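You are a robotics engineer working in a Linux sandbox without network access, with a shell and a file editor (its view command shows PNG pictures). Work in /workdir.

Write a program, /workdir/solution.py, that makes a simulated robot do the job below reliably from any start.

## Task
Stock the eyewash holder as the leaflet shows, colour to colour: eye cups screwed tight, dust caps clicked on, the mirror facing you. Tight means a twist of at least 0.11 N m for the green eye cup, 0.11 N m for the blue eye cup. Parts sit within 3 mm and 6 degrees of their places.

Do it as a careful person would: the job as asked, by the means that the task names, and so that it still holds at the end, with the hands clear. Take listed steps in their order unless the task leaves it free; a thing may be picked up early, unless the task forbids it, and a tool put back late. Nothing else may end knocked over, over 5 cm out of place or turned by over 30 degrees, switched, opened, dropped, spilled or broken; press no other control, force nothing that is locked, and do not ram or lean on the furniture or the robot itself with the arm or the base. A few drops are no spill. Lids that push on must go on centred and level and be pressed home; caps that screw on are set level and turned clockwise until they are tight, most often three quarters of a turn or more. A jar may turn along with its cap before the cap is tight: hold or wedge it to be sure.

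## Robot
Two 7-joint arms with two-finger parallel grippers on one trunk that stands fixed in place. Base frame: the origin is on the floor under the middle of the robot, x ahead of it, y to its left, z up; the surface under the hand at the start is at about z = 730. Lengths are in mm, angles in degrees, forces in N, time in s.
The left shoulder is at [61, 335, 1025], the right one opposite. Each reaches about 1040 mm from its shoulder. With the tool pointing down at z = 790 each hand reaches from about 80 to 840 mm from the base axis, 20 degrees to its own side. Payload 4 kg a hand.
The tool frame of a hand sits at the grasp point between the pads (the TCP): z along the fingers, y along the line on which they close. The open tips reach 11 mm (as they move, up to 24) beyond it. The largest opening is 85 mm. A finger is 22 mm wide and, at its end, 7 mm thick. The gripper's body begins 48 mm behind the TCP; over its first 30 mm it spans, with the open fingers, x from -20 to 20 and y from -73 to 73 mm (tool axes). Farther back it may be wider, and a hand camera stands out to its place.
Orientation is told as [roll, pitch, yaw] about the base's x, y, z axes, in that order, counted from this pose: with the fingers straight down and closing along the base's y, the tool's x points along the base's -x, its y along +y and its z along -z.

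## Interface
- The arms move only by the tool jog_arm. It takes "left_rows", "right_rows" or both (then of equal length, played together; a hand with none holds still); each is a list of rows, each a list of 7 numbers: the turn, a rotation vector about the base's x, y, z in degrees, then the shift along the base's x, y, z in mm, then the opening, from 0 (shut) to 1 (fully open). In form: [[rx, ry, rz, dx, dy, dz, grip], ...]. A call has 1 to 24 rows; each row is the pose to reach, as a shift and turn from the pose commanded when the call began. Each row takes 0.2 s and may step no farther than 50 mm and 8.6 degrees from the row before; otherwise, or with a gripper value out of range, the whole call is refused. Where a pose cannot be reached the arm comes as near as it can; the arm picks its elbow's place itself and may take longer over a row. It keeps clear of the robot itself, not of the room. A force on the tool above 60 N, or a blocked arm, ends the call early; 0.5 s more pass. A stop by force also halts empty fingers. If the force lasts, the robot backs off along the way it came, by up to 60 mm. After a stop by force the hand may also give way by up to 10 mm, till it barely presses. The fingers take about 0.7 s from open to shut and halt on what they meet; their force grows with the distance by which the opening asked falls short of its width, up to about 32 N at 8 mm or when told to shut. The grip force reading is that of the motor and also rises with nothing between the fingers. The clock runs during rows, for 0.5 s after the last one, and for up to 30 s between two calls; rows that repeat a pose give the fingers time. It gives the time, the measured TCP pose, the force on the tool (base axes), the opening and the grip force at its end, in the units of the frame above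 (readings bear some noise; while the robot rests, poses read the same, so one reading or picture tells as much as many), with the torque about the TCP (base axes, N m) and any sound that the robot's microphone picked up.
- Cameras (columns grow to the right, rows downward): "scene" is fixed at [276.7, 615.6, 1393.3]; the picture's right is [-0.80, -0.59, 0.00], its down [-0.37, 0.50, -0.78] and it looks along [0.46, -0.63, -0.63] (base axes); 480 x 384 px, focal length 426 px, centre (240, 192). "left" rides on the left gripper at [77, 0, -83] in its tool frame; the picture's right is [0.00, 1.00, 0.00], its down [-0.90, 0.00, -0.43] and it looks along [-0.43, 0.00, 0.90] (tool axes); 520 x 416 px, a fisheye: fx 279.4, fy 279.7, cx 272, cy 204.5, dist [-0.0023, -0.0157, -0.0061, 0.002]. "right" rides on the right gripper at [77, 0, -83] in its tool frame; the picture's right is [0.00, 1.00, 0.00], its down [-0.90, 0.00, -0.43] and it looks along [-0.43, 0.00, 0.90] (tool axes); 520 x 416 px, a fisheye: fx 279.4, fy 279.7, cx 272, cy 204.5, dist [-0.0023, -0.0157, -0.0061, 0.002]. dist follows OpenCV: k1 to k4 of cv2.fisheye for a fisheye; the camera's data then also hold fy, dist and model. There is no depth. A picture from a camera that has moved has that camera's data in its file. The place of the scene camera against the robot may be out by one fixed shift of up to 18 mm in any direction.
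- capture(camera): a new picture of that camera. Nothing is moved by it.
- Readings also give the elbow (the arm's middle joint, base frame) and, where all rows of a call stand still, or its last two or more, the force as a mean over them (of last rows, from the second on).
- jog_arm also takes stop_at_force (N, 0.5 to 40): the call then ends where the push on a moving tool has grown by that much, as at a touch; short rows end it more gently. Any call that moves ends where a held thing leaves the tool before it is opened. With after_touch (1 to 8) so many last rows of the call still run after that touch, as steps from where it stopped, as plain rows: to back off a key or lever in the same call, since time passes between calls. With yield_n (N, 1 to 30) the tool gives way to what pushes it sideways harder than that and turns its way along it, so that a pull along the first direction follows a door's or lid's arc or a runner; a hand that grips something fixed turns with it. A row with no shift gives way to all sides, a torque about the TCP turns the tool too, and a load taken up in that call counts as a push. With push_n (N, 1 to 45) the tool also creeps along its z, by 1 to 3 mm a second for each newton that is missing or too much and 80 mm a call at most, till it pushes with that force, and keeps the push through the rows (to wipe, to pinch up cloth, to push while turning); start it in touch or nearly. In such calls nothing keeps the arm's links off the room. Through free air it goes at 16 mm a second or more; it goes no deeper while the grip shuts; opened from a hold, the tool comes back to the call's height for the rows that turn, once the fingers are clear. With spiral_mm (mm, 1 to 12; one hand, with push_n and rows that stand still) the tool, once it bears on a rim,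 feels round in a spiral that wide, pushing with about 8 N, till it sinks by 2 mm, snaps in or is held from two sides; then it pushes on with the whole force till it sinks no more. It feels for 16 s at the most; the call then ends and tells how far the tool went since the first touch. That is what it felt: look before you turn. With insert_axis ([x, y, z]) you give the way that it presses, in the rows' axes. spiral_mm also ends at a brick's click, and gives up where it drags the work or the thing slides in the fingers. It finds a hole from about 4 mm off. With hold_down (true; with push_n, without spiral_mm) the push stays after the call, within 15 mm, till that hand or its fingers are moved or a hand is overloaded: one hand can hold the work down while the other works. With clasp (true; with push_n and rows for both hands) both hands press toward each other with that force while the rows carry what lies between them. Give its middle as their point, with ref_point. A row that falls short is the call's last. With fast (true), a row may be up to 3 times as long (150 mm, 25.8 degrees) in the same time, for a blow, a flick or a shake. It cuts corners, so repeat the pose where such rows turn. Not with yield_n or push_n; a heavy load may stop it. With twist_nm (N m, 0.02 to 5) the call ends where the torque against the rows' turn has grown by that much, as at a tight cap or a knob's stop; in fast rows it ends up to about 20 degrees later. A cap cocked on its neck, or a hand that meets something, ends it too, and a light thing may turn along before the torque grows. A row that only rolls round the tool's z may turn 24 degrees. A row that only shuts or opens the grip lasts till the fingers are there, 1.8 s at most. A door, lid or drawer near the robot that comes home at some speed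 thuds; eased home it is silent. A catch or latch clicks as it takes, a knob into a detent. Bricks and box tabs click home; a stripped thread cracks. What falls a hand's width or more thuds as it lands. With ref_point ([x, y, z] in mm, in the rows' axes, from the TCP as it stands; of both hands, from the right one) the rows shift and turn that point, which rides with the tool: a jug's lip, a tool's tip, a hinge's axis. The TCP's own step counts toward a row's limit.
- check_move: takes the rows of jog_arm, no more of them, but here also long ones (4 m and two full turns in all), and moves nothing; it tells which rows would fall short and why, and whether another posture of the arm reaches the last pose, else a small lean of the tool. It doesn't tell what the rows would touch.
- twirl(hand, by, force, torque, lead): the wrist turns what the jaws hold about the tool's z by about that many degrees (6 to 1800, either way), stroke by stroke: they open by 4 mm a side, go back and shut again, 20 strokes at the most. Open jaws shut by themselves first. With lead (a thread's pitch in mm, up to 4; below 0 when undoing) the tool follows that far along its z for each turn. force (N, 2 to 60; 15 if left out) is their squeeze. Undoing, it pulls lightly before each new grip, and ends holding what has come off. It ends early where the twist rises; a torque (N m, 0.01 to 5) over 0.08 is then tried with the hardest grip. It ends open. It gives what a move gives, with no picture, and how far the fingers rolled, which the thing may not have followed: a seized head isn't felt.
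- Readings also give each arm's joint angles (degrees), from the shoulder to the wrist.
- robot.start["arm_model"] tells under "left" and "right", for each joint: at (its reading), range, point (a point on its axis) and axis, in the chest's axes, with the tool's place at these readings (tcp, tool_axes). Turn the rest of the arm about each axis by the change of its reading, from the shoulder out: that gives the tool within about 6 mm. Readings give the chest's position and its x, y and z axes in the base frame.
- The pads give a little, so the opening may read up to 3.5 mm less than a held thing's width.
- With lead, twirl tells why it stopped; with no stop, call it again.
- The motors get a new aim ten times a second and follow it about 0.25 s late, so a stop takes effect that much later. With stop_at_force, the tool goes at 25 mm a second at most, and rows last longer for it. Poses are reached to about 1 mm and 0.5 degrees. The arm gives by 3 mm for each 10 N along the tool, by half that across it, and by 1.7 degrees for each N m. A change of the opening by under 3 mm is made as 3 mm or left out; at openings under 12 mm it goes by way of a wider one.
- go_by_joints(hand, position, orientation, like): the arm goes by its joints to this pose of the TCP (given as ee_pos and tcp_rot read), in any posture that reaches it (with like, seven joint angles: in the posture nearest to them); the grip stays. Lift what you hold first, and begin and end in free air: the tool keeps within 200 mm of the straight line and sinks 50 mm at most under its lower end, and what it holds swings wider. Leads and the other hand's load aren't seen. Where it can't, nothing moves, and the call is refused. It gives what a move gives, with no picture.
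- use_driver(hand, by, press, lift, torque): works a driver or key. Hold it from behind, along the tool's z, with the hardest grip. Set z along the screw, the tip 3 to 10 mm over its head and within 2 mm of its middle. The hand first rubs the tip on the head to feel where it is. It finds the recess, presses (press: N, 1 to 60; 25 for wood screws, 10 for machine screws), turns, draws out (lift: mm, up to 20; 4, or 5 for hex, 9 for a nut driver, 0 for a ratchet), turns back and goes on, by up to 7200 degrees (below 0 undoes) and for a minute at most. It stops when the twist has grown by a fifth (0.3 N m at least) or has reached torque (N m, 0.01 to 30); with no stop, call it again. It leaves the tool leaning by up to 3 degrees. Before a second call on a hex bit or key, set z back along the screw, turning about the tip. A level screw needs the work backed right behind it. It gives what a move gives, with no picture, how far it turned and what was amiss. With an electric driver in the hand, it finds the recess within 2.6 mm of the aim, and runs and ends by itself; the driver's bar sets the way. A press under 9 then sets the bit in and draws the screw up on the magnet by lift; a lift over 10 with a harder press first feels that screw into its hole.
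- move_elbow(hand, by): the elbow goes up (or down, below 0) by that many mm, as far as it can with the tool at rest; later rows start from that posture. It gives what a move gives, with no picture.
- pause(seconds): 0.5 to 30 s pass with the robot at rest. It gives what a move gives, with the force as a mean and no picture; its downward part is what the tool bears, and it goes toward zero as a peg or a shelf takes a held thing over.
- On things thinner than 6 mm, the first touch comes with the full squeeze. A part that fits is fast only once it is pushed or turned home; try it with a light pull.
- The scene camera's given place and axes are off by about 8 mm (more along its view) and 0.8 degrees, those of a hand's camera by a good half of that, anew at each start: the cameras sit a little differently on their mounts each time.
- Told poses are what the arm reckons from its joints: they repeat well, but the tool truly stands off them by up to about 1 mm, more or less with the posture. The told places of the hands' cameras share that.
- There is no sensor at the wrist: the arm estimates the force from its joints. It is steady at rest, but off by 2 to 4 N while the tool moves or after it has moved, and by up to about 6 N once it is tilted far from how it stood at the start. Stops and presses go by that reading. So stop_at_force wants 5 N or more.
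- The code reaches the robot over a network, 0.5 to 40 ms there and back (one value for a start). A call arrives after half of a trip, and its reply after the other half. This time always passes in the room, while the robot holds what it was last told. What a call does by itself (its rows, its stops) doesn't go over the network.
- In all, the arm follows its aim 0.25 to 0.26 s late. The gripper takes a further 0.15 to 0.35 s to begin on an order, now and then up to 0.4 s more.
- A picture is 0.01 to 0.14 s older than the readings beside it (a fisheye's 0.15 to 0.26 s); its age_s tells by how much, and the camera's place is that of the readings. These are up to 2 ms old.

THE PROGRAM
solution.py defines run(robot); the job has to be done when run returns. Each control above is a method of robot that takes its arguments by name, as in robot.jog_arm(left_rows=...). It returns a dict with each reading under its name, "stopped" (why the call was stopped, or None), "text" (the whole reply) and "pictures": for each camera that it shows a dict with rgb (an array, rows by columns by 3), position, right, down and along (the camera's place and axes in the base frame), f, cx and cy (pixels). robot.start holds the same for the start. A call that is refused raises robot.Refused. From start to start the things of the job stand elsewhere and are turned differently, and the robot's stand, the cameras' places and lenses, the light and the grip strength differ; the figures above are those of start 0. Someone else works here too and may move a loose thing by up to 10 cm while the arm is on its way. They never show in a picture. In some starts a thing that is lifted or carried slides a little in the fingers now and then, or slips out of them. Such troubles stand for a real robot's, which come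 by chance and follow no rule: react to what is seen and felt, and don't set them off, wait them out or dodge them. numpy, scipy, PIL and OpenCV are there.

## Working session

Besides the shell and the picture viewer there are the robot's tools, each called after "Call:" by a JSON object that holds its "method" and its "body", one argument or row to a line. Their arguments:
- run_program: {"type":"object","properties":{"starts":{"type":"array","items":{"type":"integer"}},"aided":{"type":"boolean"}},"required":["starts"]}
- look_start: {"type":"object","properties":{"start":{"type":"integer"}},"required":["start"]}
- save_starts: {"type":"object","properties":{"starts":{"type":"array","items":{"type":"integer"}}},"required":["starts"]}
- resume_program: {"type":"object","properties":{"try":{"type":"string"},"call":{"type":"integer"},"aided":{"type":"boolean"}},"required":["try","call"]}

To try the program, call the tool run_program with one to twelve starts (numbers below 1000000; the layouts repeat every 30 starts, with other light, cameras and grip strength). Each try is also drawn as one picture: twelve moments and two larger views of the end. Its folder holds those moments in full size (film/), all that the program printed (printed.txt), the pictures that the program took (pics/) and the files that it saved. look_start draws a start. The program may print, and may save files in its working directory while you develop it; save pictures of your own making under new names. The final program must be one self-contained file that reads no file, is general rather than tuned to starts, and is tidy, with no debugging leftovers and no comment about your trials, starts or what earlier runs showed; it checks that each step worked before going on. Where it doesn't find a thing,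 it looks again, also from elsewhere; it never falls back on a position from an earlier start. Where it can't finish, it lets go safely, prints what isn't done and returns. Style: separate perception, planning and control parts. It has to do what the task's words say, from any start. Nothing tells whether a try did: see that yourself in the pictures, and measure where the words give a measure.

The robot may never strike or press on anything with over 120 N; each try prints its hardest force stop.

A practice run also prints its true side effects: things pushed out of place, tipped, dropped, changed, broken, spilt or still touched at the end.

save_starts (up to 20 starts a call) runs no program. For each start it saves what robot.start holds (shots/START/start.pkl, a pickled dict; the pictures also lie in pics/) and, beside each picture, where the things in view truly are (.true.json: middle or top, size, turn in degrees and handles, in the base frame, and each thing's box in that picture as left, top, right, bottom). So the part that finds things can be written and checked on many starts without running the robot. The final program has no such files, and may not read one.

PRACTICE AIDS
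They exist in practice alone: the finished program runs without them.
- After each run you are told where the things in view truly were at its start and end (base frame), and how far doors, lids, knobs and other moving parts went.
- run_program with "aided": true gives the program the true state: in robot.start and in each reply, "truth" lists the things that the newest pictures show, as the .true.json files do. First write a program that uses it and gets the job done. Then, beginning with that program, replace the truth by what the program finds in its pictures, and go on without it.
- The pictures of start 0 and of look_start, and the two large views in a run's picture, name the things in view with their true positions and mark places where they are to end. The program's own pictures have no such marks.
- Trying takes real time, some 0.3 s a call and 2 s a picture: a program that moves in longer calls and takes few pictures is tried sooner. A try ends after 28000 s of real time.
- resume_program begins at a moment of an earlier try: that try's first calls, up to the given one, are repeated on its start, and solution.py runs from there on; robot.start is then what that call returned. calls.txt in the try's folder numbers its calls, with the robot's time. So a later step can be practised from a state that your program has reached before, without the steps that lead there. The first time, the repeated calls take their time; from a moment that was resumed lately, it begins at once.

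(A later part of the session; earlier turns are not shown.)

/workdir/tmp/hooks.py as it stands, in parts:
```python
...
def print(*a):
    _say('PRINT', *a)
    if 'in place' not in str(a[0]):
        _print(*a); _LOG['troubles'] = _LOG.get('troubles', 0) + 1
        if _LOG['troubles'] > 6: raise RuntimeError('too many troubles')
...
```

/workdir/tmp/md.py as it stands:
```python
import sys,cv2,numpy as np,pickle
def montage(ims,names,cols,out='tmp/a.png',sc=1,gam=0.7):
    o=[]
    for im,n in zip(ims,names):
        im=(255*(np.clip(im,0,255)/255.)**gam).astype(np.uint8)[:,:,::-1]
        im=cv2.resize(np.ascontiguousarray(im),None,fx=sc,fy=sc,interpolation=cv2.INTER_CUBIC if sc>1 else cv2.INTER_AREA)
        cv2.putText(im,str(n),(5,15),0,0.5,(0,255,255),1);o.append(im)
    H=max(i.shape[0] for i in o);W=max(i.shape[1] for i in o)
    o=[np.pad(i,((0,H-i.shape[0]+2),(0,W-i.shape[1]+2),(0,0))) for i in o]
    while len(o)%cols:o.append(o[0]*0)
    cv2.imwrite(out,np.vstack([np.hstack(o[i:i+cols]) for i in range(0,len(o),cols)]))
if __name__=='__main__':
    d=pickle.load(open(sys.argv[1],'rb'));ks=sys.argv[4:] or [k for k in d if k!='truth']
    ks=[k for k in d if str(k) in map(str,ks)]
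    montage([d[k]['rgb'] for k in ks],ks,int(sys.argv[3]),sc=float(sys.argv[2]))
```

```bash
cd /workdir; cat src/f_job.py; cat tmp/hooks.py tmp/build.sh tmp/sub.py tmp/dev.py
```

```text
# ======================================================================================
# The job
# ======================================================================================

ATTEMPTS = 3
CUP_TORQUE = 0.2
CAP_FORCE = 51.0


class Job:
    """Stocks the holder step by step, and checks each step before the next."""

    def __init__(self, robot):
        self.link = Link(robot)
        self.hands = {name: Hand(self.link, name) for name in SIDE}
        self.scene = Scene()
        self.slots = leaflet()

    def run(self):
        """Do the job and return the names of what could not be done."""
        try:
            self.get_ready()
            self.persist("turning the holder", self.turn_holder)
            for slot in self.slots:
                if slot.base is None or slot.base in self.scene.stocked:
                    self.persist(slot.name, self.stock, slot)
        except Trouble as trouble:
            print(f"Cannot go on: {trouble}.")
        for hand in self.hands.values():
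            self.let_go(hand)
        return [slot.name for slot in self.slots if slot not in self.scene.stocked]

    def persist(self, name, step, *arguments):
        """Try a step; after trouble, clear the hands, look at everything anew and try again."""
        for _ in range(ATTEMPTS):
            try:
                step(*arguments)
                return
            except Trouble as trouble:
                print(f"{name}: {trouble}.")
                for hand in self.hands.values():
                    self.let_go(hand)
                self.survey()

    # ---- Getting about

    def other(self, hand):
        return self.hands["right" if hand.name == "left" else "left"]

    def go(self, hand, pose, opening=None):
        """Bring a hand to a pose by a clear way."""
        things = self.scene.things()
        things.append(Thing(gripper(int(self.other(hand).width)), self.other(hand).frame))
        width = hand.width if hand.load else max(hand.width, opening or 0)
        hand.move(*route(hand.name, hand.pose, pose, min(width, FULL_OPENING), things, hand.load), opening=opening)

    def park(self, hand):
        if sum(hand.pose.gap(home(hand.name))) > 1:
            self.go(hand, home(hand.name))

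    def use(self, name):
        """A hand to work with, once the other one is out of the way."""
        self.park(self.other(self.hands[name]))
        return self.hands[name]

    def let_go(self, hand):
        """Put down what a hand may hold and bring it home."""
        try:
            if hand.load:
                self.set_down(hand)
            self.park(hand)
        except Trouble as trouble:
            print(f"Clearing the {hand.name} hand: {trouble}.")
            hand.move(drawn_in(hand.name, hand.pose.raised(max(0.0, 1000 - hand.pose.position[2]))))
            hand.take_posture(home(hand.name))

    def set_down(self, hand):
        """Stand the part in a hand on a bare part of the table."""
        load, things = hand.load, self.scene.things()
        pose = free_spot(hand.name, load, hand.pose, self.scene.trays, things)
        self.go(hand, pose.raised(25))
        hand.feel(pose.raised(-15))
        frame = load.thing(hand.frame).frame
        self.scene.loose.append(Thing(load.kind, Frame.upright(*frame.origin[:2], TABLE, frame.yaw)))
        self.release(hand)

    # ---- Finding things

    def look_from(self, name, poses):
        hand, views = self.use(name), []
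        for pose in poses:
            self.go(hand, pose, FULL_OPENING)
            views.append(hand.look())
        return views

    def get_ready(self):
        """Take up the working posture, get to know the cameras, and find everything."""
        for hand in self.hands.values():
            hand.take_posture(home(hand.name))
        self.survey([view for name in SIDE for view in self.calibrate_camera(name)])

    def calibrate_camera(self, name):
        """Calibrate a hand's camera on views of the table, and give these views."""
        camera, views = self.hands[name].camera, []
        for poses in (survey_poses(name), further_poses(name)):
            views += self.look_from(name, poses)
            camera.grey = grey_from_table(views)
            camera.mount, misfit = calibrate(views)
            if misfit < 0.3:
                for view in views:
                    view.set_mount(camera.mount)
                return views
        raise Trouble(f"the {name} camera could not be calibrated")

    def look_further(self, find, views, what):
        """Add views from other places until a search succeeds."""
        for name in SIDE:
            views = views + self.look_from(name, further_poses(name))
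            if find(views):
                return
        raise Trouble(f"{what} could not be found")

    def survey(self, views=None):
        """Find the holder, the trays and the parts that are still loose."""
        views = views or [view for name in SIDE for view in self.look_from(name, survey_poses(name))]
        if not self.scene.find_holder(views):
            self.look_further(self.scene.find_holder, views, "the holder")
        if not self.scene.trays and not self.scene.find_trays(views):
            self.look_further(self.scene.find_trays, views, "the trays")
        wanted = Counter(slot.kind for slot in self.slots if slot not in self.scene.stocked)
        if not self.scene.find_parts(views, wanted):
            with suppress(Trouble):
                self.look_further(lambda more: self.scene.find_parts(more, wanted), views, "some parts")

    # ---- The steps

    def turn_holder(self):
        """Set the holder between the trays with its front toward the robot."""
        scene, handling = self.scene, HANDLING[HOLDER]
        for _ in range(ATTEMPTS + 1):
            plan = plan_holder_move(scene.holder, scene.trays, scene.loose)
            if plan is None:
                return
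            hand, way = self.use(plan[0]), plan[1]
            self.go(hand, drawn_in(hand.name, way[0].raised(60)), handling.opening)
            planned = scene.holder.frame
            if not scene.follow(hand.look(), scene.holder):
                raise Trouble("the holder is not where it was")
            change = scene.holder.frame @ planned.inverse()
            if np.linalg.norm(change.out(way[0].position) - way[0].position) > 4 or abs(change.yaw) > 3:
                continue
            hand.move(way[0].raised(36))
            if hand.feel(way[0]):
                hand.move(hand.pose.raised(40))
                raise Trouble("the fingers met something on the way to the back plate")
            self.close_on(hand, handling)
            load = Load(HOLDER, hand.frame.inverse() @ scene.holder.frame)
            try:
                hand.move(*(pose.raised(handling.lift + 6) for pose in way), step=15)
                hand.feel(way[-1].raised(-3), force=12)
            finally:
                carried = load.thing(hand.frame).frame
                scene.put_holder(Frame.upright(*carried.origin[:2], TABLE, carried.yaw))
                hand.grip(handling.release)
                hand.move(hand.pose.raised(40))
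            view, = self.look_from(hand.name, [viewing_pose(hand.name, scene.holder)])
            if not scene.follow(view, scene.holder):
                raise Trouble("the holder is not where it was set down")
        raise Trouble("the holder does not come to face the robot")

    def stock(self, slot):
        """Fill one slot."""
        hand, bearing = self.take(slot)
        heard = len(self.link.sounds)
        self.put(hand, slot, bearing)
        if slot.kind in CUPS.values():
            self.screw_on(hand, slot)
        held = hand.pose, hand.load
        self.release(hand)
        if slot.kind in CAPS.values():
            self.click_on(hand, slot, heard, *held)
        self.confirm(hand, slot)
        print(f"The {slot.name} is in place.")

    def seat(self, slot):
        """Where a slot's part has to go, by what was last seen of what it sits in or on."""
        if slot.base is None:
            return self.scene.holder.frame @ slot.seat
        return self.scene.stocked[slot.base].frame @ slot.base.seat.inverse() @ slot.seat

    def take(self, slot):
        """Pick up a part for a slot.  Gives the hand and the bearing at which to put it."""
        scene, handling = self.scene, HANDLING[slot.kind]
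        parts = [part for part in scene.loose if part.kind is slot.kind]
        if not parts:
            raise Trouble("none is to be seen")
        for _ in range(ATTEMPTS + 1):
            part, transfer = choose_part(parts, self.seat(slot), scene.things())
            hand, grasp, planned = self.use(transfer.hand), transfer.grasp(part), replace(part)
            self.go(hand, drawn_in(hand.name, grasp.raised(max(45, LOOKING_HEIGHT - grasp.position[2]))),
                    handling.opening)
            if not scene.follow_around(hand.look(), part):
                raise Trouble("it is not where it was")
            if part.apart(planned) < 8:
                break
        else:
            raise Trouble("it keeps moving")
        entry = slot.kind.height - handling.tips + 6
        self.go(hand, transfer.grasp(part).raised(entry))
        if hand.feel(transfer.grasp(part)):
            hand.move(hand.pose.raised(entry))
            raise Trouble("the fingers met something on the way down")
        seen = measure(hand.look(), part, scene.things(part, *scene.trays), span=3)
        if seen.merit > SEEN:
            part.frame = seen.frame
        hand.bring(np.zeros(3), transfer.grasp(part).position)
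        tool = hand.frame
        self.close_on(hand, handling)
        hand.load = Load.taken(part, tool, transfer.take)
        scene.loose.remove(part)
        hand.look()
        hand.move(hand.pose.raised(handling.lift), step=10)
        return hand, transfer.put

    def close_on(self, hand, handling):
        width = hand.grip(0)
        if not -4.5 < width - handling.width < 2.5:
            hand.grip(handling.opening)
            hand.move(hand.pose.raised(45))
            raise Trouble(f"the fingers closed on {width:.0f} mm instead of {handling.width:.0f}")

    def look_while_holding(self, hand, slot):
        """Measure anew how the part sits in the hand, and where its seat is."""
        scene, view = self.scene, hand.look()
        if hand.width < HANDLING[slot.kind].width - 4.5:
            hand.load = None
            raise Trouble("it slipped out of the fingers")
        held = measure_in_hand(view, hand.load.thing(view.tool), [])
        hiding = [hand.load.thing(view.tool)]
        seen = scene.follow(view, scene.holder, hiding)
        if slot.base is not None:
            seen = scene.follow(view, scene.stocked[slot.base], hiding)
        return seen

    def put(self, hand, slot, bearing):
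        """Bring the part in the hand into its seat."""
        handling = HANDLING[slot.kind]
        rest = THREAD_LENGTH if slot.kind in CUPS.values() else 0.0

        def over_seat(height):
            seat = self.seat(slot)
            return hand.load.pose_for(seat.origin + UP * (rest + height), within_range(hand.name, seat.yaw + bearing))

        hover = handling.depth + (12 if slot.base is None else 25)
        self.go(hand, drawn_in(hand.name, over_seat(max(hover + 30, TABLE + 120 - self.seat(slot).origin[2]))))
        seen = self.look_while_holding(hand, slot)
        for offset in (0, 1.3, -1.3):
            self.go(hand, over_seat(hover))
            if not (self.look_while_holding(hand, slot) or seen):
                raise Trouble("its place is not to be seen")
            hand.move(over_seat(handling.depth + 8), step=10)
            hand.bring(hand.load.grip.origin, self.seat(slot).origin + about_z(hand.pose.heading)[:, 0] * offset)
            hand.feel(hand.pose.raised(-handling.depth - 14), force=7)
            short = hand.load.thing(hand.frame).frame.origin[2] - self.seat(slot).origin[2] - rest
            if short < 4:
                return
            hand.move(hand.pose.raised(hover - short), step=10)
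        raise Trouble("it does not go in")

    def release(self, hand):
        kind, hand.load = hand.load.kind, None
        hand.grip(HANDLING[kind].release)
        hand.move(hand.pose.raised(kind.height - HANDLING[kind].tips + 25), step=15)

    def screw_on(self, hand, slot):
        """Turn the cup that rests on its bottle until it is tight, while the other hand holds the bottle.

        A cup that stops early, turns on and on or comes off at a light pull is taken off again.
        """
        helper = self.other(hand)
        hold = steadying_pose(helper.name, self.scene.stocked[slot.base])
        self.go(helper, hold.backed(75), 70)
        helper.move(hold, step=15)
        try:
            helper.grip(0)
            rolled, tight = hand.screw(1.6 * THREAD_TURN, CUP_TORQUE)
            if tight and rolled > 0.8 * THREAD_TURN and hand.tug():
                return
            hand.screw(-rolled - 90, 2 * CUP_TORQUE)
            hand.grip(0)
            hand.feel(hand.pose.raised(25))
            raise Trouble("it does not screw tight")
        finally:
            helper.grip(70)
            helper.move(hold.backed(75), step=15)

    def click_on(self, hand, slot, heard, holding, load):
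        """Press the cap home with the shut fingertips.  A cap that does not click is taken off again."""
        def clicked():
            return any("snap" in sound or "click" in sound for sound in self.link.sounds[heard:])

        above = hand.pose.at(self.seat(slot).out(UP * (slot.kind.height + fingertip(0) + 8)))
        hand.move(above.raised(6), opening=0)
        hand.grip(0)
        hand.feel(above.raised(-14))
        hand.press(CAP_FORCE, clicked)
        hand.move(above.raised(20))
        if not clicked():
            hand.grip(HANDLING[slot.kind].opening)
            hand.feel(holding)
            self.close_on(hand, HANDLING[slot.kind])
            hand.load = load
            hand.move(holding.raised(25), step=10)
            raise Trouble("it does not click")

    def confirm(self, hand, slot):
        """See that the part is in its seat."""
        scene, view = self.scene, hand.look()
        thing = scene.stocked[slot] = Thing(slot.kind, self.seat(slot))
        scene.follow(view, scene.holder)
        seen = measure(view, thing, scene.things(thing, *scene.trays), span=3)
        if seen.merit > SEEN and seen.apart(thing) < 3:
            thing.frame = seen.frame


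def run(robot):
    missing = Job(robot).run()
    print("Not done: " + ", ".join(missing) if missing else "The holder is stocked.")


# ---- development hooks
import pickle as _pk, time as _time, traceback as _tb
np.set_printoptions(suppress=True, precision=1, linewidth=200)
cv2.setNumThreads(1)
_LOG = dict(views=[], n=0, job=None, lines=[])
def _say(*a):
    j = _LOG['job']
    _LOG['lines'].append(f"[{_LOG['n']} t={j.link.readings.get('time', 0):.0f} v{len(_LOG['views']) - 1}] " + ' '.join(str(x) for x in a))
def _wrap(owner, name, after):
    f = getattr(owner, name) if not isinstance(owner, dict) else owner[name]
    def g(*a, **k):
        r = f(*a, **k); after(r, *a, **k); return r
    if isinstance(owner, dict): owner[name] = g
    else: setattr(owner, name, g)
def _plain(t): return (t.kind.name, t.frame.origin, t.frame.axes)
def _called(r, link, tool, **k):
    _LOG['n'] += 1
    if r.get('heard') or (r.get('stopped') and 'stop_at_force' not in k): _say('CALL', tool, r.get('stopped'), r.get('heard'))
    elif r.get('stopped') and 'as much as was asked' not in r['stopped']: _say('CALL', tool, r.get('stopped'))
def _looked(v, hand):
    _LOG['n'] += 1; sc = _LOG['job'].scene; _LOG['last'] = v
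    _LOG['views'].append(dict({k: x for k, x in v.lens.items() if k != 'rgb'}, hand=hand.name, tool=(v.tool.origin, v.tool.axes), width=hand.width, mount=hand.camera.mount, grey=hand.camera.grey,
        things=[_plain(t) for t in sc.things()], load=hand.load and _plain(hand.load.thing(v.tool)), truth=_LOG.get('truth')))
    if hand.load and _LOG.get('truth'):
        th = hand.load.thing(v.tool); t = min(_LOG['truth'], key=lambda t: np.linalg.norm(vec(*t['centre']) - th.middle))
        d = (vec(*t['centre']) - th.middle); _say('  TRUE', t['name'], 'off(tool)', d @ v.tool.axes, 'dz %.1f' % d[2], 'tilt', t['tilt'], 'w', hand.width)
_wrap(Link, 'call', _called); _wrap(Hand, 'look', _looked)
_follow = Scene.follow
def _f(self, view, thing, hiding=()):
    b = thing.frame; m = measure(view, thing, [*self.things(thing, *self.trays), *hiding]); r = _follow(self, view, thing, hiding)
    _say('  follow', thing.kind.name, r, 'score %.2f sight %.2f' % (m.score, m.in_sight), thing.frame.origin, 'd', (thing.frame.origin - b.origin)[:2], 'yaw %.1f' % thing.frame.yaw); return r
Scene.follow = _f
def _inhand(r, view, thing, others):
    d = thing.frame.inverse() @ r.frame
    _say('  inhand score %.2f sight %.2f' % (r.score, r.in_sight), 'foot', (r.frame.origin - thing.frame.origin) @ view.tool.axes, 'pads', (r.frame.out(thing.frame.into(view.tool.origin)) - view.tool.origin) @ view.tool.axes, 'swing %.1f' % (turn_vector(r.frame.axes @ thing.frame.axes.T) @ view.tool.axes[:, 1]))
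_wrap(globals(), 'measure_in_hand', _inhand)
_wrap(globals(), 'calibrate', lambda r, views: _say('calibrate', len(views), r[0], 'misfit %.2f' % r[1]))
_wrap(globals(), 'choose_part', lambda r, *a: _say('choose', r[0].kind.name, r[0].frame.origin, r[1]))
_wrap(Job, 'survey', lambda r, j, *a: _say('survey', [(t.kind.name, t.frame.origin[:2].round().tolist(), round(t.frame.yaw), round(t.score, 2)) for t in j.scene.things()]))
_wrap(Hand, 'feel', lambda r, h, p, force=6: _say('  feel', h.name, r, 'target', p.position, 'at', h.frame.origin, 'F', h.reading('force')))
_wrap(Hand, 'grip', lambda r, h, o: _say('  grip', h.name, o, '->', r))
_wrap(Hand, 'bring', lambda r, h, pt, t: _say('  bring miss', (t - h.frame.out(pt))[:2], 'cmd-meas', h.pose.position - h.frame.origin))
_wrap(Hand, 'screw', lambda r, h, *a: _say('  screw', r, h.frame.origin))
_wrap(Hand, 'press', lambda r, h, *a: _say('  press done', h.frame.origin))
_print = print
def print(*a):
    _say('PRINT', *a)
    if 'in place' not in str(a[0]):
        _print(*a); _LOG['troubles'] = _LOG.get('troubles', 0) + 1
        if _LOG['troubles'] > 6: raise RuntimeError('too many troubles')
_init = Job.__init__
class _Robot:
    def __init__(self, r): self._r = r
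    def __getattr__(self, k): return getattr(self._r, k)
    def capture(self, **k):
        r = self._r.capture(**k); _LOG['truth'] = r.get('truth'); return r
def _confirm(self, hand, slot):
    _c(self, hand, slot); v = _LOG['last']; t = self.scene.stocked[slot]; m = measure(v, t, self.scene.things(t, *self.scene.trays), span=3)
    _say('  confirm score %.2f sight %.2f' % (m.score, m.in_sight), (m.frame.origin - self.seat(slot).origin)[:2])
_c = Job.confirm; Job.confirm = _confirm
def _i(self, robot): robot = _Robot(robot); _LOG['job'] = self; _init(self, robot); self.slots = [s for i, s in enumerate(self.slots) if ONLY is None or i in ONLY]
Job.__init__ = _i
_run = run
def run(robot):
    t0 = _time.process_time()
    try: _run(robot)
    except Exception: _say(_tb.format_exc()); _print(_tb.format_exc()[-200:])
    _print('time', _LOG['job'].link.readings.get('time'), 'cpu %.0f' % (_time.process_time() - t0))
    open('log.txt', 'w').write('\n'.join(_LOG['lines'])); _pk.dump(_LOG['views'], open('views.pkl', 'wb'))
#!/bin/bash
# usage: build.sh [ONLY expr]
cd /workdir; cat src/[a-z]_*.py > solution.py
if [ "$1" != final ]; then echo "ONLY = ${1:-None}" >> solution.py; cat tmp/hooks.py >> solution.py; fi
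python -m py_compile solution.py && wc -l solution.py
def sub(p,pairs):
    p='/workdir/src/'+p if '/' not in p else p
    s=open(p).read()
    for a,b in pairs:
        if isinstance(a,tuple):
            i=s.index(a[0]);j=s.index(a[1],i) if a[1] else len(s);s=s[:i]+b+s[j:]
        else:
            assert s.count(a)==1,(p,a,s.count(a));s=s.replace(a,b)
    open(p,'w').write(s)
import sys,glob,pickle,time,re
sys.path.insert(0,'/workdir/tmp')
from md import montage
exec(compile(''.join(open(f).read() for f in sorted(glob.glob('/workdir/src/[a-z]_*.py'))),'sol','exec'))
np.set_printoptions(suppress=True,precision=2,linewidth=200)
FILES=sorted(glob.glob('/workdir/runs/01[89]*/data.pkl'))
def kind_of(n):
    c=n.split()[0]
    return HOLDER if 'holder' in n else BOTTLES[c] if 'bottle' in n else CUPS[c] if 'cup' in n else CAPS[c] if 'cap' in n else PODS[c] if 'pod' in n else PACK if 'pack' in n else MIRROR
def true_things(T):
    return [Thing(kind_of(t['name']),Frame.upright(*t['centre'][:2],t['foot_top_z'][0],t['yaw'])) for t in T]
def mkview(p,cam=None): return View(p,Frame(*p['tool']),p['width'],cam or Camera())
def draw(view,things,others=(),sc=3,box=None,gain=1.3):
    P=[view.project(t.frame.out(outline(view,t,[o for o in others if o is not t])[0])) for t in things];P=np.vstack(P)
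    if box is None:
        c=view.project(things[0].middle) if len(P)==0 else (P.min(0)+P.max(0))/2;box=(c[0]-150/sc*1.0,c[1]-150/sc,300/sc,300/sc)
    x,y,w,h=box;M=np.array([[sc,0,-x*sc],[0,sc,-y*sc]],float)
    im=cv2.warpAffine(np.asarray(view.lens['rgb']),M,(int(w*sc),int(h*sc)),flags=cv2.INTER_CUBIC).astype(np.float32)*gain
    for u,v in (P-[x,y])*sc:
        if 0<=u<im.shape[1]-1 and 0<=v<im.shape[0]-1: im[int(round(v)),int(round(u))]=(255,0,0)
    return im
def grid_init(view,t,span=12,step=2):
    pts,al,_=outline(view,t);best=None
    if len(pts)<10: return t
    ch=view.rgb[...,0];P,N,own=t.kind.skin(4.)
    k=np.array([t.kind.solids[i].colour in('yellow','pink') for i in own])&(N[:,2]>.9);P=t.frame.out(P[k])
    g=np.arange(-span,span+.1,step);D=np.array([[a,b,0] for a in g for b in g])
    s=sample(ch,view.project(P[None]+D[:,None])).mean(1)
    return Thing(t.kind,t.frame.shifted(D[s.argmax()]))
KINDS={k.name:k for k in [HOLDER,TRAY,MIRROR,PACK,*BOTTLES.values(),*CUPS.values(),*CAPS.values(),*PODS.values()]}
from PIL import Image
def run_views(run):
    d=glob.glob(f'/workdir/runs/{run}*')[0]
    V=pickle.load(open(d+'/views.pkl','rb'))
    pics=sorted([p for p in glob.glob(d+'/pics/*.png') if not p.split('/')[-1].startswith('000_')],key=lambda p:int(p.split('/')[-1].split('_')[0]))
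    for v,p in zip(V,pics): v['file']=p
    return V
def thing_of(t): return Thing(KINDS[t[0]],Frame(t[1],t[2]))
def load_view(v,mount=None):
    p=dict(v,rgb=np.array(Image.open(v['file']).convert('RGB')))
    view=View(p,Frame(*v['tool']),v['width'],Camera(v['mount'] if mount is None else mount,v['grey']))
    return view,[thing_of(t) for t in v['things']],v['load'] and thing_of(v['load'])
```

```bash
cd /workdir; ls runs | tail -20; ls runs/021_start4 | head; head -5 runs/021_start4/calls.txt | cut -c1-400; grep -n "PRINT\|CALL" runs/021_start4/log.txt | cut -c1-200; cat runs/022*/printed.txt | head -40
```

```text
019_start12
019_start16
019_start2
019_start20
019_start21
019_start25
019_start3
019_start4
019_start6
020_start0
020_start3
021_start0
021_start1
021_start16
021_start2
021_start21
021_start28
021_start4
021_start5
022_start4
calls.txt
film
film.png
log.txt
pics
printed.txt
solution.py
views.pkl
1 8.7 s go_by_joints
2 17.4 s go_by_joints
3 19.7 s jog_arm
4 20.7 s pause
5 20.7 s capture
27:[65 t=107 v13] PRINT The green bottle is in place.
46:[99 t=148 v19] PRINT The blue bottle is in place.
68:[133 t=250 v24] CALL twirl the twist at the wrist rose to the torque asked for None
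77:[144 t=261 v25] PRINT The green eye cup is in place.
98:[175 t=366 v30] CALL twirl the twist at the wrist rose to the torque asked for None
107:[185 t=378 v31] PRINT The blue eye cup is in place.
129:[224 t=427 v36] CALL jog_arm None snap
133:[228 t=430 v37] PRINT The green dust cap is in place.
156:[263 t=469 v42] CALL jog_arm None snap
160:[267 t=472 v43] PRINT The blue dust cap is in place.
180:[298 t=509 v49] PRINT The mirror is in place.
201:[324 t=543 v55] PRINT The yellow pod 1 is in place.
222:[351 t=576 v61] PRINT The yellow pod 2 is in place.
241:[380 t=611 v67] PRINT The yellow pod 3 is in place.
260:[404 t=641 v73] PRINT The yellow pod 4 is in place.
271:[420 t=663 v76] PRINT pink pod 1: the left arm fell short.
272:[421 t=663 v76] PRINT Clearing the left hand: the left arm fell short.
273:[422 t=664 v76] PRINT Cannot go on: go_by_joints was refused: it found no way there; nothing moved.
274:[423 t=665 v76] PRINT Clearing the left hand: the left arm fell short.
time: 662.6
left_ee_pos: [534.8, 51.3, 1004.9]
left_tcp_rot: [-0.1, 24.9, -164.5]
left_force: [-0.9, -2.5, -1.0]
left_wrist_torque: [0.13, -0.23, 0.08]
left_grip_width: 17.7
left_grip_force: 27.7
left_joint angles: [71.9, 84.7, 137.3, 88.3, 93.4, -112.4, -175.6]
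left_elbow: [206.1, -63.2, 1058.9]
left hand out of reach, approached as far as the arm can: row 12 (row 12: joint 7 at its end (1 is at the shoulder); short by 15.0 mm and 0.0 degrees)
right_ee_pos: [518.7, -330.4, 1050.2]
right_tcp_rot: [0.2, 15.2, -179.7]
right_force: [-0.6, -0.9, 0.2]
right_wrist_torque: [0.06, 0.11, 0.26]
right_grip_width: 26.7
right_grip_force: 0.1
right_joint angles: [-14.6, 11.4, -17.6, 95.6, 4.9, 58.4, -4.0]
right_elbow: [137.0, -355.9, 1437.9]
left joints allow a turn about the tool's z of: [350.0, 0.0]
chest position: [0.1, -0.0, 1024.9]
chest axes: [[1.0, 0.0, 0.0], [0.0, 1.0, 0.0], [0.0, 0.0, 1.0]]
every row is in reach
every row is in reach
left hand would fall short: row 1 (row 1: joint 6, 7 at its end (1 is at the shoulder); short by 9.0 mm and 0.0 degrees; another posture of the arm reaches the last pose)
every row is in reach
```

```bash
cd /workdir; python - <<'E'
import pickle,numpy as np
np.set_printoptions(suppress=True,precision=1,linewidth=200)
s=pickle.load(open('shots/0/start.pkl','rb'))
print(s.keys())
for h in('left','right'):
    print(h)
    m=s['arm_model'][h]
    for k,v in m.items(): print(k,v)
print(s['text'][:1500])
E
```

```text
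dict_keys(['stopped', 'text', 'time', 'left_ee_pos', 'left_tcp_rot', 'left_force', 'left_wrist_torque', 'left_grip_width', 'left_grip_force', 'left_joint angles', 'left_elbow', 'right_ee_pos', 'right_tcp_rot', 'right_force', 'right_wrist_torque', 'right_grip_width', 'right_grip_force', 'right_joint angles', 'right_elbow', 'chest position', 'chest axes', 'pictures', 'arm_model'])
left
at [11.76, 42.92, -31.78, 57.8, 21.15, 84.32, 141.56]
range [[-175.0, 175.0], [-126.0, 126.0], [-175.0, 175.0], [2.0, 145.0], [-175.0, 175.0], [-117.0, 117.0], [-175.0, 175.0]]
point [[60.0, 330.0, -128.4], [61.1, 335.3, 0.0], [202.6, 312.3, 154.1], [339.4, 278.3, 310.4], [498.5, 144.8, 291.9], [581.0, 79.2, 281.4], [580.9, 79.2, 113.9]]
axis [[0.0, 0.0, -1.0], [0.2038, 0.979, 0.0], [0.6667, -0.1388, 0.7323], [0.5508, 0.7537, -0.3586], [0.7802, -0.6176, -0.0996], [0.6207, 0.7841, 0.0004], [-0.0003, 0.0007, -1.0]]
slides [False, False, False, False, False, False, False]
tcp [580.8, 79.3, -28.1]
tool_axes [[-1.0, -0.0014, 0.0003], [-0.0014, 1.0, 0.0007], [-0.0003, 0.0007, -1.0]]
right
at [36.64, 31.38, 60.44, 87.43, -27.61, 77.33, -153.72]
range [[-175.0, 175.0], [-126.0, 126.0], [-175.0, 175.0], [2.0, 145.0], [-175.0, 175.0], [-117.0, 117.0], [-175.0, 175.0]]
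point [[60.0, -330.0, -128.4], [63.2, -334.3, 0.0], [154.9, -274.1, 179.6], [244.7, -203.3, 356.3], [429.0, -288.1, 308.0], [521.8, -333.7, 284.8], [522.0, -333.7, 117.4]]
axis [[0.0, 0.0, 1.0], [-0.5968, 0.8024, 0.0], [-0.4178, -0.3107, -0.8538], [0.3015, 0.8391, -0.4529], [-0.875, 0.4322, 0.2183], [0.4427, 0.8966, -0.0006], [-0.0006, 0.001, 1.0]]
slides [False, False, False, False, False, False, False]
tcp [522.0, -333.9, -24.7]
tool_axes [[-1.0, -0.0001, -0.0006], [-0.0001, 1.0, -0.001], [0.0006, -0.001, -1.0]]
time: 0.0
left_ee_pos: [580.8, 79.2, 996.8]
left_tcp_rot: [0.0, 0.0, 0.1]
left_force: [0.0, 0.0, 0.0]
left_wrist_torque: [0.0, 0.0, 0.0]
left_grip_width: 85.1
left_grip_force: 0.0
left_joint angles: [11.8, 42.9, -31.8, 57.8, 21.1, 84.3, 141.6]
left_elbow: [339.0, 277.9, 1335.0]
right_ee_pos: [521.8, -333.7, 1000.0]
right_tcp_rot: [-0.1, 0.0, 0.0]
right_force: [0.0, 0.0, 0.0]
right_wrist_torque: [0.0, 0.0, 0.0]
right_grip_width: 85.1
right_grip_force: 0.1
right_joint angles: [36.6, 31.4, 60.4, 87.4, -27.6, 77.3, -153.7]
right_elbow: [245.1, -203.2, 1381.0]
chest position: [-0.1, -0.2, 1024.8]
chest axes: [[1.0, 0.0, 0.0], [0.0, 1.0, 0.0], [0.0, 0.0, 1.0]]
```

```bash
cd /workdir; for d in runs/021_*; do echo $d; awk '/choose eye pad/{f=1} f' $d/log.txt | grep "grip\|CALL\|PRINT" | cut -c1-170; done; grep -l crack runs/0*/log.txt
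```

```text
runs/021_start0
runs/021_start1
[633 t=928 v114]   grip left 0 -> 46.9
[669 t=968 v119]   grip left 58 -> 58.7
[672 t=970 v120] PRINT The eye pad pack 1 is in place.
[686 t=988 v122] CALL jog_arm None crack
[686 t=988 v122]   grip right 0 -> 43.6
[701 t=1004 v125]   grip right 58 -> 58.3
[704 t=1006 v126] PRINT The eye pad pack 2 is in place.
[706 t=1010 v126] PRINT The holder is stocked.
runs/021_start16
[631 t=950 v122]   grip left 0 -> 44.6
[640 t=961 v125] PRINT eye pad pack 1: its place is not to be seen.
[643 t=969 v125]   grip left 58 -> 58.0
[675 t=1010 v133]   grip left 0 -> 43.9
[687 t=1025 v136]   grip left 58 -> 57.6
[690 t=1028 v137] PRINT The eye pad pack 1 is in place.
[700 t=1041 v139]   grip right 0 -> 44.6
[717 t=1061 v142]   grip right 58 -> 58.3
[720 t=1064 v143] PRINT The eye pad pack 2 is in place.
[721 t=1067 v143] PRINT The holder is stocked.
runs/021_start2
[574 t=866 v110]   grip left 0 -> 46.8
[607 t=902 v115]   grip left 58 -> 58.1
[610 t=904 v116] PRINT The eye pad pack 1 is in place.
[624 t=921 v118]   grip right 0 -> 46.8
[633 t=930 v121] PRINT eye pad pack 2: its place is not to be seen.
[636 t=938 v121]   grip right 58 -> 58.5
[664 t=973 v129]   grip right 0 -> 46.4
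[679 t=991 v132]   grip right 58 -> 58.5
[682 t=993 v133] PRINT The eye pad pack 2 is in place.
[683 t=996 v133] PRINT The holder is stocked.
runs/021_start21
runs/021_start28
[620 t=850 v118] CALL jog_arm None crack
[620 t=850 v118]   grip left 0 -> 42.5
[621 t=852 v118]   grip left 64 -> 63.9
[622 t=853 v118] PRINT eye pad pack 1: the fingers closed on 42 mm instead of 48.
[650 t=887 v126]   grip left 0 -> 41.5
[651 t=888 v126]   grip left 64 -> 64.3
[652 t=889 v126] PRINT eye pad pack 1: the fingers closed on 42 mm instead of 48.
[681 t=927 v134]   grip left 0 -> 41.1
[682 t=929 v134]   grip left 64 -> 63.9
[683 t=930 v134] PRINT eye pad pack 1: the fingers closed on 41 mm instead of 48.
[714 t=968 v142]   grip left 0 -> 41.1
[715 t=970 v142]   grip left 64 -> 63.9
[716 t=970 v142] PRINT eye pad pack 2: the fingers closed on 41 mm instead of 48.
runs/021_start4
runs/021_start5
runs/021_start1/log.txt
runs/021_start28/log.txt
```

```bash
cd /workdir; cat runs/021_start1/printed.txt | tail -30; cat runs/021_start28/printed.txt | tail; ls runs/021_start28; python - <<'E'
import json,glob
f=sorted(glob.glob('/workdir/shots/0/pics/*.true.json'))[0]
T=json.load(open(f))
T=T if isinstance(T,list) else T.get('things',T)
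for t in T:
    if 'pack' in t['name'] or 'mirror' in t['name']: print(t)
E
```

```text
pink pod 2: the left arm fell short.
The holder is stocked.
time 1009.7 cpu 51
eye pad pack 1: the fingers closed on 42 mm instead of 48.
eye pad pack 1: the fingers closed on 42 mm instead of 48.
eye pad pack 1: the fingers closed on 41 mm instead of 48.
eye pad pack 2: the fingers closed on 41 mm instead of 48.
tion.py", line 1857, in print
    if _LOG['troubles'] > 6: raise RuntimeError('too many troubles')
                             ^^^^^^^^^^^^^^^^^^^^^^^^^^^^^^^^^^^^^^^
RuntimeError: too many troubles

time 970.5 cpu 52
calls.txt
film
film.png
log.txt
pics
printed.txt
solution.py
views.pkl
{'name': 'eye pad pack', 'centre': [676.0, 343.0, 765.0], 'size': [48.0, 22.0, 62.0], 'yaw': -89.0, 'tilt': 0, 'foot_top_z': [734.0, 796.0], 'box': [424, 200, 471, 233]}
{'name': 'eye pad pack', 'centre': [681.0, -383.0, 765.0], 'size': [48.0, 22.0, 62.0], 'yaw': -102.0, 'tilt': 0, 'foot_top_z': [734.0, 796.0], 'box': [9, 200, 44, 232]}
{'name': 'mirror', 'centre': [732.0, 350.0, 793.0], 'size': [70.0, 6.0, 118.0], 'yaw': -89.0, 'tilt': 2, 'foot_top_z': [734.0, 852.0], 'box': [412, 231, 488, 289]}
```

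```bash
cd /workdir; sed -n 615,622p runs/021_start28/calls.txt; cat > solution.py <<'E'
def run(robot):
    def g(w,dz=0):
        r=robot.jog_arm(left_rows=[[0,0,0,0,0,dz,w/85]])
        return r
    for t in (49,48.5,48,47.5,47,46.5,46,45,44,43):
        g(56); r=g(t); p=robot.pause(seconds=1)
        print(t, r['left_grip_width'], r['left_grip_force'], p['left_grip_width'], p['left_grip_force'], r.get('heard'), p.get('heard'))
E
```

```text
615 844.2 s jog_arm
616 846.1 s jog_arm
617 847.2 s pause
618 847.2 s capture
619 848.2 s jog_arm
620 850.4 s jog_arm
621 851.7 s jog_arm
622 852.7 s jog_arm
```

Call:
{"method": "resume_program", "body": {
  "try": "runs/021_start28",
  "call": 619
}}

```text
start 28: the program ran to its end; ended at 886 s after 30 calls; force stops 0; side effects: eye pad0 is still touched; picture: runs/023_start28/film.png
truly, at the start (base frame, mm): eyewash holder middle [735.0, -130.0, 786.0], turned 144.0 degrees; green eyewash bottle middle [934.0, 180.0, 795.0], turned 101.0 degrees; pink pod middle [542.0, 174.0, 775.0], turned -97.0 degrees; pink pod middle [548.0, 224.0, 775.0], turned -97.0 degrees; pink pod middle [592.0, 168.0, 775.0], turned -97.0 degrees; pink pod middle [598.0, 218.0, 775.0], turned -97.0 degrees; eye pad pack middle [653.0, 189.0, 765.0], turned -97.0 degrees; blue eyewash bottle middle [859.0, -423.0, 795.0], turned -12.0 degrees; yellow pod middle [544.0, -456.0, 775.0], turned -89.0 degrees; yellow pod middle [545.0, -506.0, 775.0], turned -89.0 degrees; yellow pod middle [594.0, -454.0, 775.0], turned -89.0 degrees; yellow pod middle [595.0, -504.0, 775.0], turned -89.0 degrees; eye pad pack middle [653.0, -481.0, 765.0], turned -89.0 degrees; mirror middle [709.0, 187.0, 793.0], turned -97.0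 degrees; green eye cup middle [615.0, 95.0, 755.0], turned -97.0 degrees; green dust cap middle [542.0, 108.0, 743.0], turned -97.0 degrees
truly, at the end (base frame, mm): eyewash holder middle [582.0, -131.0, 786.0], turned -90.0 degrees; green eyewash bottle middle [598.0, -18.0, 803.0], turned 103.0 degrees; pink pod middle [535.0, -77.0, 779.0], turned -89.0 degrees; pink pod middle [535.0, -149.0, 779.0], turned -90.0 degrees; pink pod middle [536.0, -185.0, 779.0], turned -90.0 degrees; pink pod middle [536.0, -113.0, 779.0], turned -90.0 degrees; eye pad pack middle [653.0, 188.0, 765.0], turned -97.0 degrees; blue eyewash bottle middle [728.0, -239.0, 795.0], turned -42.0 degrees; yellow pod middle [576.0, -185.0, 779.0], turned -87.0 degrees; yellow pod middle [575.0, -77.0, 779.0], turned -90.0 degrees; yellow pod middle [576.0, -113.0, 779.0], turned -89.0 degrees; yellow pod middle [575.0, -149.0, 779.0], turned -75.0 degrees; eye pad pack middle [653.0, -481.0, 765.0], turned -89.0 degrees; mirror middle [625.0, -130.0, 797.0], turned -90.0 degrees; green eye cup middle [598.0, -18.0, 875.0], turned -89.0 degrees; green dust cap middle [598.0, -18.0, 896.0], turned -42.0 degrees
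49 49.6 0.1 49.6 0.1 None None
48.5 48.3 0.1 48.3 0.0 None None
48 48.3 0.0 48.3 0.1 None None
47.5 47.9 0.9 47.9 1.1 None None
47 47.9 2.9 47.9 2.7 None None
46.5 47.6 3.5 47.6 3.6 None None
46 47.3 14.9 47.6 5.0 None None
45 47.3 9.9 47.3 10.0 None None
44 47.3 14.8 47.3 14.0 None None
43 47.3 17.4 47.3 17.5 None None
```

```bash
cd /workdir; for d in runs/021_*; do echo $d $(grep "grip .* 0 ->" $d/log.txt | awk '{print $NF}' | tr '\n' ' '); done; grep -h "slid\|left the tool" runs/*/log.txt | head
```

```text
runs/021_start0 7.9 49.5 49.5 34.3 48.8 34.8 34.3 48.8 34.3 34.3 48.8 34.8 42.0 0.0 42.0 0.0 5.9 17.6 18.0 18.0 18.0 17.6 18.0
runs/021_start1 7.9 49.9 49.9 34.3 49.9 34.3 35.6 49.9 35.6 42.0 0.0 42.0 0.0 5.9 17.6 18.0 18.0 18.0 17.6 17.6 18.0 18.0 18.0 46.9 43.6
runs/021_start16 7.9 49.7 49.7 34.6 49.7 34.6 34.6 49.7 34.9 41.8 0.0 42.1 0.0 6.1 18.0 18.0 17.6 18.0 18.0 18.0 17.6 17.6 18.0 18.0 44.6 43.9 44.6
runs/021_start2 8.2 49.5 49.9 50.3 35.5 49.5 35.5 34.3 50.3 34.3 41.7 0.0 42.1 0.0 5.9 17.6 17.9 17.9 17.9 17.6 17.6 17.9 17.9 46.8 46.8 46.4
runs/021_start21 8.1 49.2 50.1 49.5 34.5 49.2 34.8 35.7 48.9 35.7 42.0 0.0 41.7 0.0 6.0 18.0 18.0 18.0 18.0 18.0
runs/021_start28 8.2 50.0 50.0 50.0 50.0 34.3 49.3 34.3 42.2 0.0 6.1 17.7 17.7 18.0 18.0 18.0 17.7 18.0 18.0 42.5 41.5 41.1 41.1
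runs/021_start4 8.1 49.6 49.9 35.7 49.6 34.8 35.7 49.6 35.7 42.0 0.0 42.0 0.0 6.1 17.7 18.0 18.0 18.0 17.7
runs/021_start5 8.0 49.9 49.6 0.0 35.5 49.3 35.5 34.4 49.3 34.7 41.9 0.0 41.9 0.0 6.1 17.9 17.9 17.9 17.9 17.6 17.6
[350 t=628 v66] CALL jog_arm stopped in row 12 (left hand): the held thing left the tool; the commanded pose is now the measured one
```

```bash
cd /workdir; grep -h "confirm\|in place" runs/021_*/log.txt | sed 's/^\[[^]]*\]//' | paste - - | awk '{k=$(NF-5)" "$(NF-4); print}' | sed 's/PRINT The //; s/ is in place.//; s/confirm //' | sort -t$'\t' -k2 | awk -F'\t' '{a[$2]=a[$2] " |" $1} END{for(k in a) print k, a[k]}' | sed 's/score //g; s/sight //g; s/  */ /g' | sort | cut -c1-260
```

```text
 blue bottle | 0.46 1.00 [ 0.8 -0.1] | 0.46 1.00 [0.3 0.2] | 0.47 0.97 [0.2 0.2] | 0.51 1.00 [-0.3 0.5] | 0.55 1.00 [ 1. -0.1] | 0.56 1.00 [ 0.2 -0.1] | 0.57 1.00 [0.5 0. ]
 blue dust cap | 0.73 0.80 [ 0.4 -0.2] | 0.78 0.79 [ 0.7 -0. ] | 0.78 0.80 [ 0.6 -0.1] | 0.78 0.80 [-0. 0.5] | 0.80 0.79 [0.5 0.3] | 0.80 0.80 [ 0.3 -0. ] | 0.81 0.80 [ 0.6 -0.3]
 blue eye cup | 0.51 0.93 [ 0. -0.1] | 0.52 0.93 [-0.1 -0. ] | 0.54 0.93 [0.1 0.3] | 0.59 0.93 [ 0.5 -0.6] | 0.59 0.93 [-0.3 -0.7] | 0.60 0.93 [-1.4 -0.7] | 0.61 0.93 [-0.4 -0.4]
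 eye pad pack 1 | 0.84 0.98 [0.2 3.9] | 0.97 0.99 [-1.1 -0.3] | 0.97 1.00 [-0.2 0.3]
 eye pad pack 2 | 0.73 1.00 [-0.3 -2.7] | 0.81 1.00 [0.6 1.4] | 0.90 0.74 [ 0.8 -0.6]
 green bottle | 0.42 1.00 [-0.1 -0.6] | 0.42 1.00 [0.2 0. ] | 0.45 1.00 [0.5 0.2] | 0.46 1.00 [ 0.3 -0.3] | 0.47 1.00 [0.4 0.1] | 0.48 1.00 [-0.6 0.1] | 0.51 1.00 [ 0.5 -0.2] | 0.53 1.00 [ 0.3 -0.4]
 green dust cap | 0.63 0.80 [ 0.6 -0.4] | 0.81 0.80 [ 0.8 -0.1] | 0.82 0.80 [ 0.9 -0.3] | 0.84 0.80 [-0.2 0.1] | 0.84 0.80 [0.3 0.1] | 0.84 0.80 [0.4 0.1] | 0.85 0.80 [0.3 0.1] | 0.90 0.80 [0.3 0.1]
 green eye cup | 0.54 0.93 [-0.1 -0.3] | 0.57 0.93 [-0.7 -0.3] | 0.58 0.93 [-0.8 -0.8] | 0.58 0.93 [-0.9 0.6] | 0.59 0.93 [-0.4 -1.3] | 0.61 0.93 [-1.5 0.4] | 0.62 0.93 [-0.8 -0. ] | 0.65 0.93 [-0.1 -0.4]
 mirror | 0.88 0.85 [-0.2 0.3] | 0.90 0.86 [0.4 0.5] | 0.90 0.90 [-0.3 -0.7] | 0.90 1.00 [-0.6 0.4] | 0.91 0.86 [0.6 0.3] | 0.92 0.94 [-0.1 -0.9] | 0.93 0.86 [-0.1 -0.2] | 0.94 0.93 [-0.2 0.3]
 pink pod 1 | 0.57 0.99 [ 0.6 -0.1] | 0.60 0.99 [ 0.4 -0.2] | 0.61 0.99 [ 0.3 -0.5] | 0.62 0.99 [0.2 0.4] | 0.63 0.99 [-0.3 0.1] | 0.68 0.99 [-0.2 0.2]
 pink pod 2 | 0.56 0.98 [-0. 0.1] | 0.61 0.98 [0.4 0.2] | 0.64 0.99 [0. 0.1] | 0.67 0.99 [ 0.1 -0.1]
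 pink pod 3 | 0.60 0.99 [0.4 0. ] | 0.61 0.98 [-0. -0.1] | 0.64 0.98 [0. 0.2] | 0.65 0.98 [-0. 0.2]
 pink pod 4 | 0.54 1.00 [-0.1 -0.1] | 0.65 0.98 [-0.1 -0. ] | 0.66 0.98 [-0.2 -0.2] | 0.66 0.98 [0.1 0.2]
 yellow pod 1 | 0.60 1.00 [ 0.1 -0.3] | 0.65 0.98 [0.2 0.1] | 0.66 1.00 [-0.2 -0.2] | 0.68 1.00 [ 0.2 -0.2] | 0.69 0.99 [-0. -0.3] | 0.72 0.98 [-0.2 0.4] | 0.73 0.98 [0.1 0.3]
 yellow pod 2 | 0.59 0.99 [ 0.3 -0.2] | 0.61 0.99 [-0.1 0.2] | 0.62 0.99 [ 0.1 -0.2] | 0.69 0.99 [ 0. -0.2] | 0.69 0.99 [-0.1 -0.3] | 0.70 0.99 [ 0.2 -0.2] | 0.71 0.99 [-0.3 -0.3] | 0.79 0.99 [ 0.2 -0.1]
 yellow pod 3 | 0.63 0.99 [-0.2 0.2] | 0.63 1.00 [ 0.4 -0.5] | 0.66 0.98 [-0. 0.1] | 0.66 0.99 [ 0.2 -0. ] | 0.68 0.99 [-0.1 0.2] | 0.71 0.99 [ 0.1 -0.3] | 0.71 1.00 [ 0.1 -0. ] | 0.75 0.99 [ 0.2 -0.4]
 yellow pod 4 | 0.59 0.99 [0.1 0.3] | 0.64 0.99 [-0.2 -0.4] | 0.64 1.00 [-0.4 -0.3] | 0.66 0.98 [-0.1 -0.2] | 0.67 0.98 [-0.1 0.3] | 0.67 0.99 [ 0.4 -0.1] | 0.70 0.98 [ 0.2 -0. ] | 0.71 0.98 [-0.1 0.3]
```

```bash
cd /workdir; grep -l "left the tool" runs/*/log.txt; f=$(grep -l "left the tool" runs/*/log.txt); grep -B14 -A14 "left the tool" $f | cut -c1-220; cat $(dirname $f)/printed.txt
```

```text
runs/020_start3/log.txt
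[320 t=592 v62]   follow mirror True score 0.52 sight 1.00 [615.6 298.7 734. ] d [ 2.8 -1.8] yaw -88.3
[322 t=595 v62]   feel left False target [615.6 298.7 864.4] at [615.  298.4 863.6] F [-0.4, -1.3, -0.3]
[328 t=600 v63]   bring miss [-0.6 -0.1] cmd-meas [-0.1 -0.1  0.4]
[329 t=601 v63]   grip left 0 -> 6.0
[333 t=608 v64]   inhand score 0.15 sight 0.64 foot [-1.9  0.   1.3] pads [-1.7  0.   1.3] swing -0.1
[333 t=608 v64]   follow holder True score 0.09 sight 1.00 [582.3 -26.  730. ] d [-0.5 -1.9] yaw -88.6
[336 t=612 v65]   inhand score 0.33 sight 0.64 foot [ 3.   0.  -0.6] pads [-0.5  0.  -0.5] swing 1.6
[336 t=612 v65]   follow holder True score 0.04 sight 1.00 [581.9 -26.2 730. ] d [-0.5 -0.1] yaw -88.6
[339 t=615 v65]   bring miss [ 0.2 -0. ] cmd-meas [3.2 0.7 0.5]
[340 t=616 v65] CALL jog_arm stopped in row 4 (left hand): the force on the tool changed by as much as was asked; the commanded pose now lies on the row's line, as far along as the tool got
[340 t=616 v65]   feel left True target [647.4 -25.  861.5] at [645.1 -25.6 927.7] F [-2.2, -1.6, 1.3]
[344 t=620 v66]   inhand score 0.21 sight 0.67 foot [ 8.1 -0.  -4.2] pads [ 3.  -0.  -3.9] swing 2.3
[344 t=620 v66]   follow holder True score 0.02 sight 1.00 [582.3 -26.5 730. ] d [ 0.5 -0.3] yaw -88.7
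[349 t=625 v66]   bring miss [-0.3 -0.5] cmd-meas [ 4.8 -2.7  0.7]
[350 t=628 v66] CALL jog_arm stopped in row 12 (left hand): the held thing left the tool; the commanded pose is now the measured one
[350 t=628 v66]   feel left True target [670.1 -25.6 861.5] at [668.  -23.4 879.4] F [0.8, -0.5, -0.4]
[351 t=630 v66] PRINT mirror: the left arm fell short by 23 mm and 0 degrees.
[395 t=690 v80] survey [('holder', [581.0, -23.0], -92, 1.0), ('green bottle', [649.0, 364.0], -92, 1.0), ('blue bottle', [630.0, -411.0], -92, 1.0), ('green eye cup', [649.0, 364.0], -92, 1.0), ('blue eye cup', [627.0, 
[395 t=690 v80] PRINT mirror: none is to be seen.
[439 t=754 v94] survey [('holder', [581.0, -23.0], -92, 1.0), ('green bottle', [834.0, 1330.0], -92, 1.0), ('blue bottle', [739.0, -1376.0], -92, 1.0), ('green eye cup', [833.0, 1328.0], -92, 1.0), ('blue eye cup', [730.
[439 t=754 v94] PRINT mirror: none is to be seen.
[470 t=800 v104] survey [('holder', [581.0, -23.0], -93, 1.0), ('green bottle', [4032.0, 16515.0], -93, 1.0), ('blue bottle', [2197.0, -16462.0], -93, 1.0), ('green eye cup', [4020.0, 16486.0], -93, 1.0), ('blue eye cup'
[470 t=800 v104] PRINT yellow pod 1: no hand can bring it to its place.
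[514 t=863 v118] survey [('holder', [581.0, -23.0], -96, 1.0), ('green bottle', [619539.0, 2474808.0], -96, 1.0), ('blue bottle', [153580.0, -2429032.0], -96, 1.0), ('green eye cup', [617632.0, 2470534.0], -96, 1.0), ('b
[514 t=863 v118] PRINT yellow pod 1: no hand can bring it to its place.
[558 t=928 v132] survey [('holder', [581.0, -23.0], -100, 1.0), ('green bottle', [18858454056.0, 55638541798.0], -100, 1.0), ('blue bottle', [-856502388.0, -53284939831.0], -100, 1.0), ('green eye cup', [18806430787.0, 5
[558 t=928 v132] PRINT yellow pod 1: no hand can bring it to its place.
[589 t=976 v142] survey [('holder', [583.0, -26.0], -107, 1.0), ('green bottle', [1.339961554224391e+19, 2.9355218728307393e+19], -107, 1.0), ('blue bottle', [-3.5774702054510843e+18, -2.631525308288036e+19], -107, 1.0),
[589 t=976 v142] PRINT yellow pod 2: no hand can bring it to its place.
mirror: the left arm fell short by 23 mm and 0 degrees.
mirror: none is to be seen.
mirror: none is to be seen.
yellow pod 1: no hand can bring it to its place.
yellow pod 1: no hand can bring it to its place.
yellow pod 1: no hand can bring it to its place.
yellow pod 2: no hand can bring it to its place.
yellow pod 2: no hand can bring it to its place.
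yellow pod 2: no hand can bring it to its place.
yellow pod 3: no hand can bring it to its place.
solution.py:465: RuntimeWarning: overflow encountered in matmul
  near = to_middle @ to_middle - (rays @ to_middle) ** 2 < self.kind.radius ** 2
solution.py:465: RuntimeWarning: overflow encountered in square
  near = to_middle @ to_middle - (rays @ to_middle) ** 2 < self.kind.radius ** 2
solution.py:465: RuntimeWarning: invalid value encountered in subtract
  near = to_middle @ to_middle - (rays @ to_middle) ** 2 < self.kind.radius ** 2
solution.py:89: RuntimeWarning: overflow encountered in matmul
  return (np.asarray(points) - self.origin) @ self.axes
numpy/linalg/_linalg.py:2792: RuntimeWarning: overflow encountered in dot
  sqnorm = x.dot(x)
yellow pod 3: no hand can bring it to its place.
solution.py:83: RuntimeWarning: overflow encountered in matmul
  return Frame(-self.origin @ self.axes, self.axes.T)
solution.py:86: RuntimeWarning: invalid value encountered in matmul
  return np.asarray(points) @ self.axes.T + self.origin
solution.py:86: RuntimeWarning: overflow encountered in matmul
  return np.asarray(points) @ self.axes.T + self.origin
solution.py:86: RuntimeWarning: invalid value encountered in add
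  return np.asarray(points) @ self.axes.T + self.origin
solution.py:80: RuntimeWarning: overflow encountered in matmul
  return Frame(self.out(other.origin), self.axes @ other.axes)
solution.py:80: RuntimeWarning: invalid value encountered in matmul
  return Frame(self.out(other.origin), self.axes @ other.axes)
yellow pod 3: no hand can bring it to its place.
 1463, in run
    self.persist(slot.name, self.stock, slot)
    ~~~~~~~~~~~~^^^^^^^^^^^^^^^^^^^^^^^^^^^^^
  File "solution.py", line 1480, in persist
    self.survey()
    ~~~~~~~~~~~^^
  File "solution.py", line 1778, in g
    r = f(*a, **k); after(r, *a, **k); return r
                    ~~~~~^^^^^^^^^^^^
  File "solution.py", line 1802, in <lambda>
    _wrap(Job, 'survey', lambda r, j: _say('survey', [(t.kind.name, t.frame.origin[:2].round().tolist(), round(t.frame.yaw), round(t.score, 2)) for t in j.scene.things()]))
                                                                                                         ~~~~~^^^^^^^^^^^^^
ValueError: cannot convert float NaN to integer

time 1285.9 cpu 210
```

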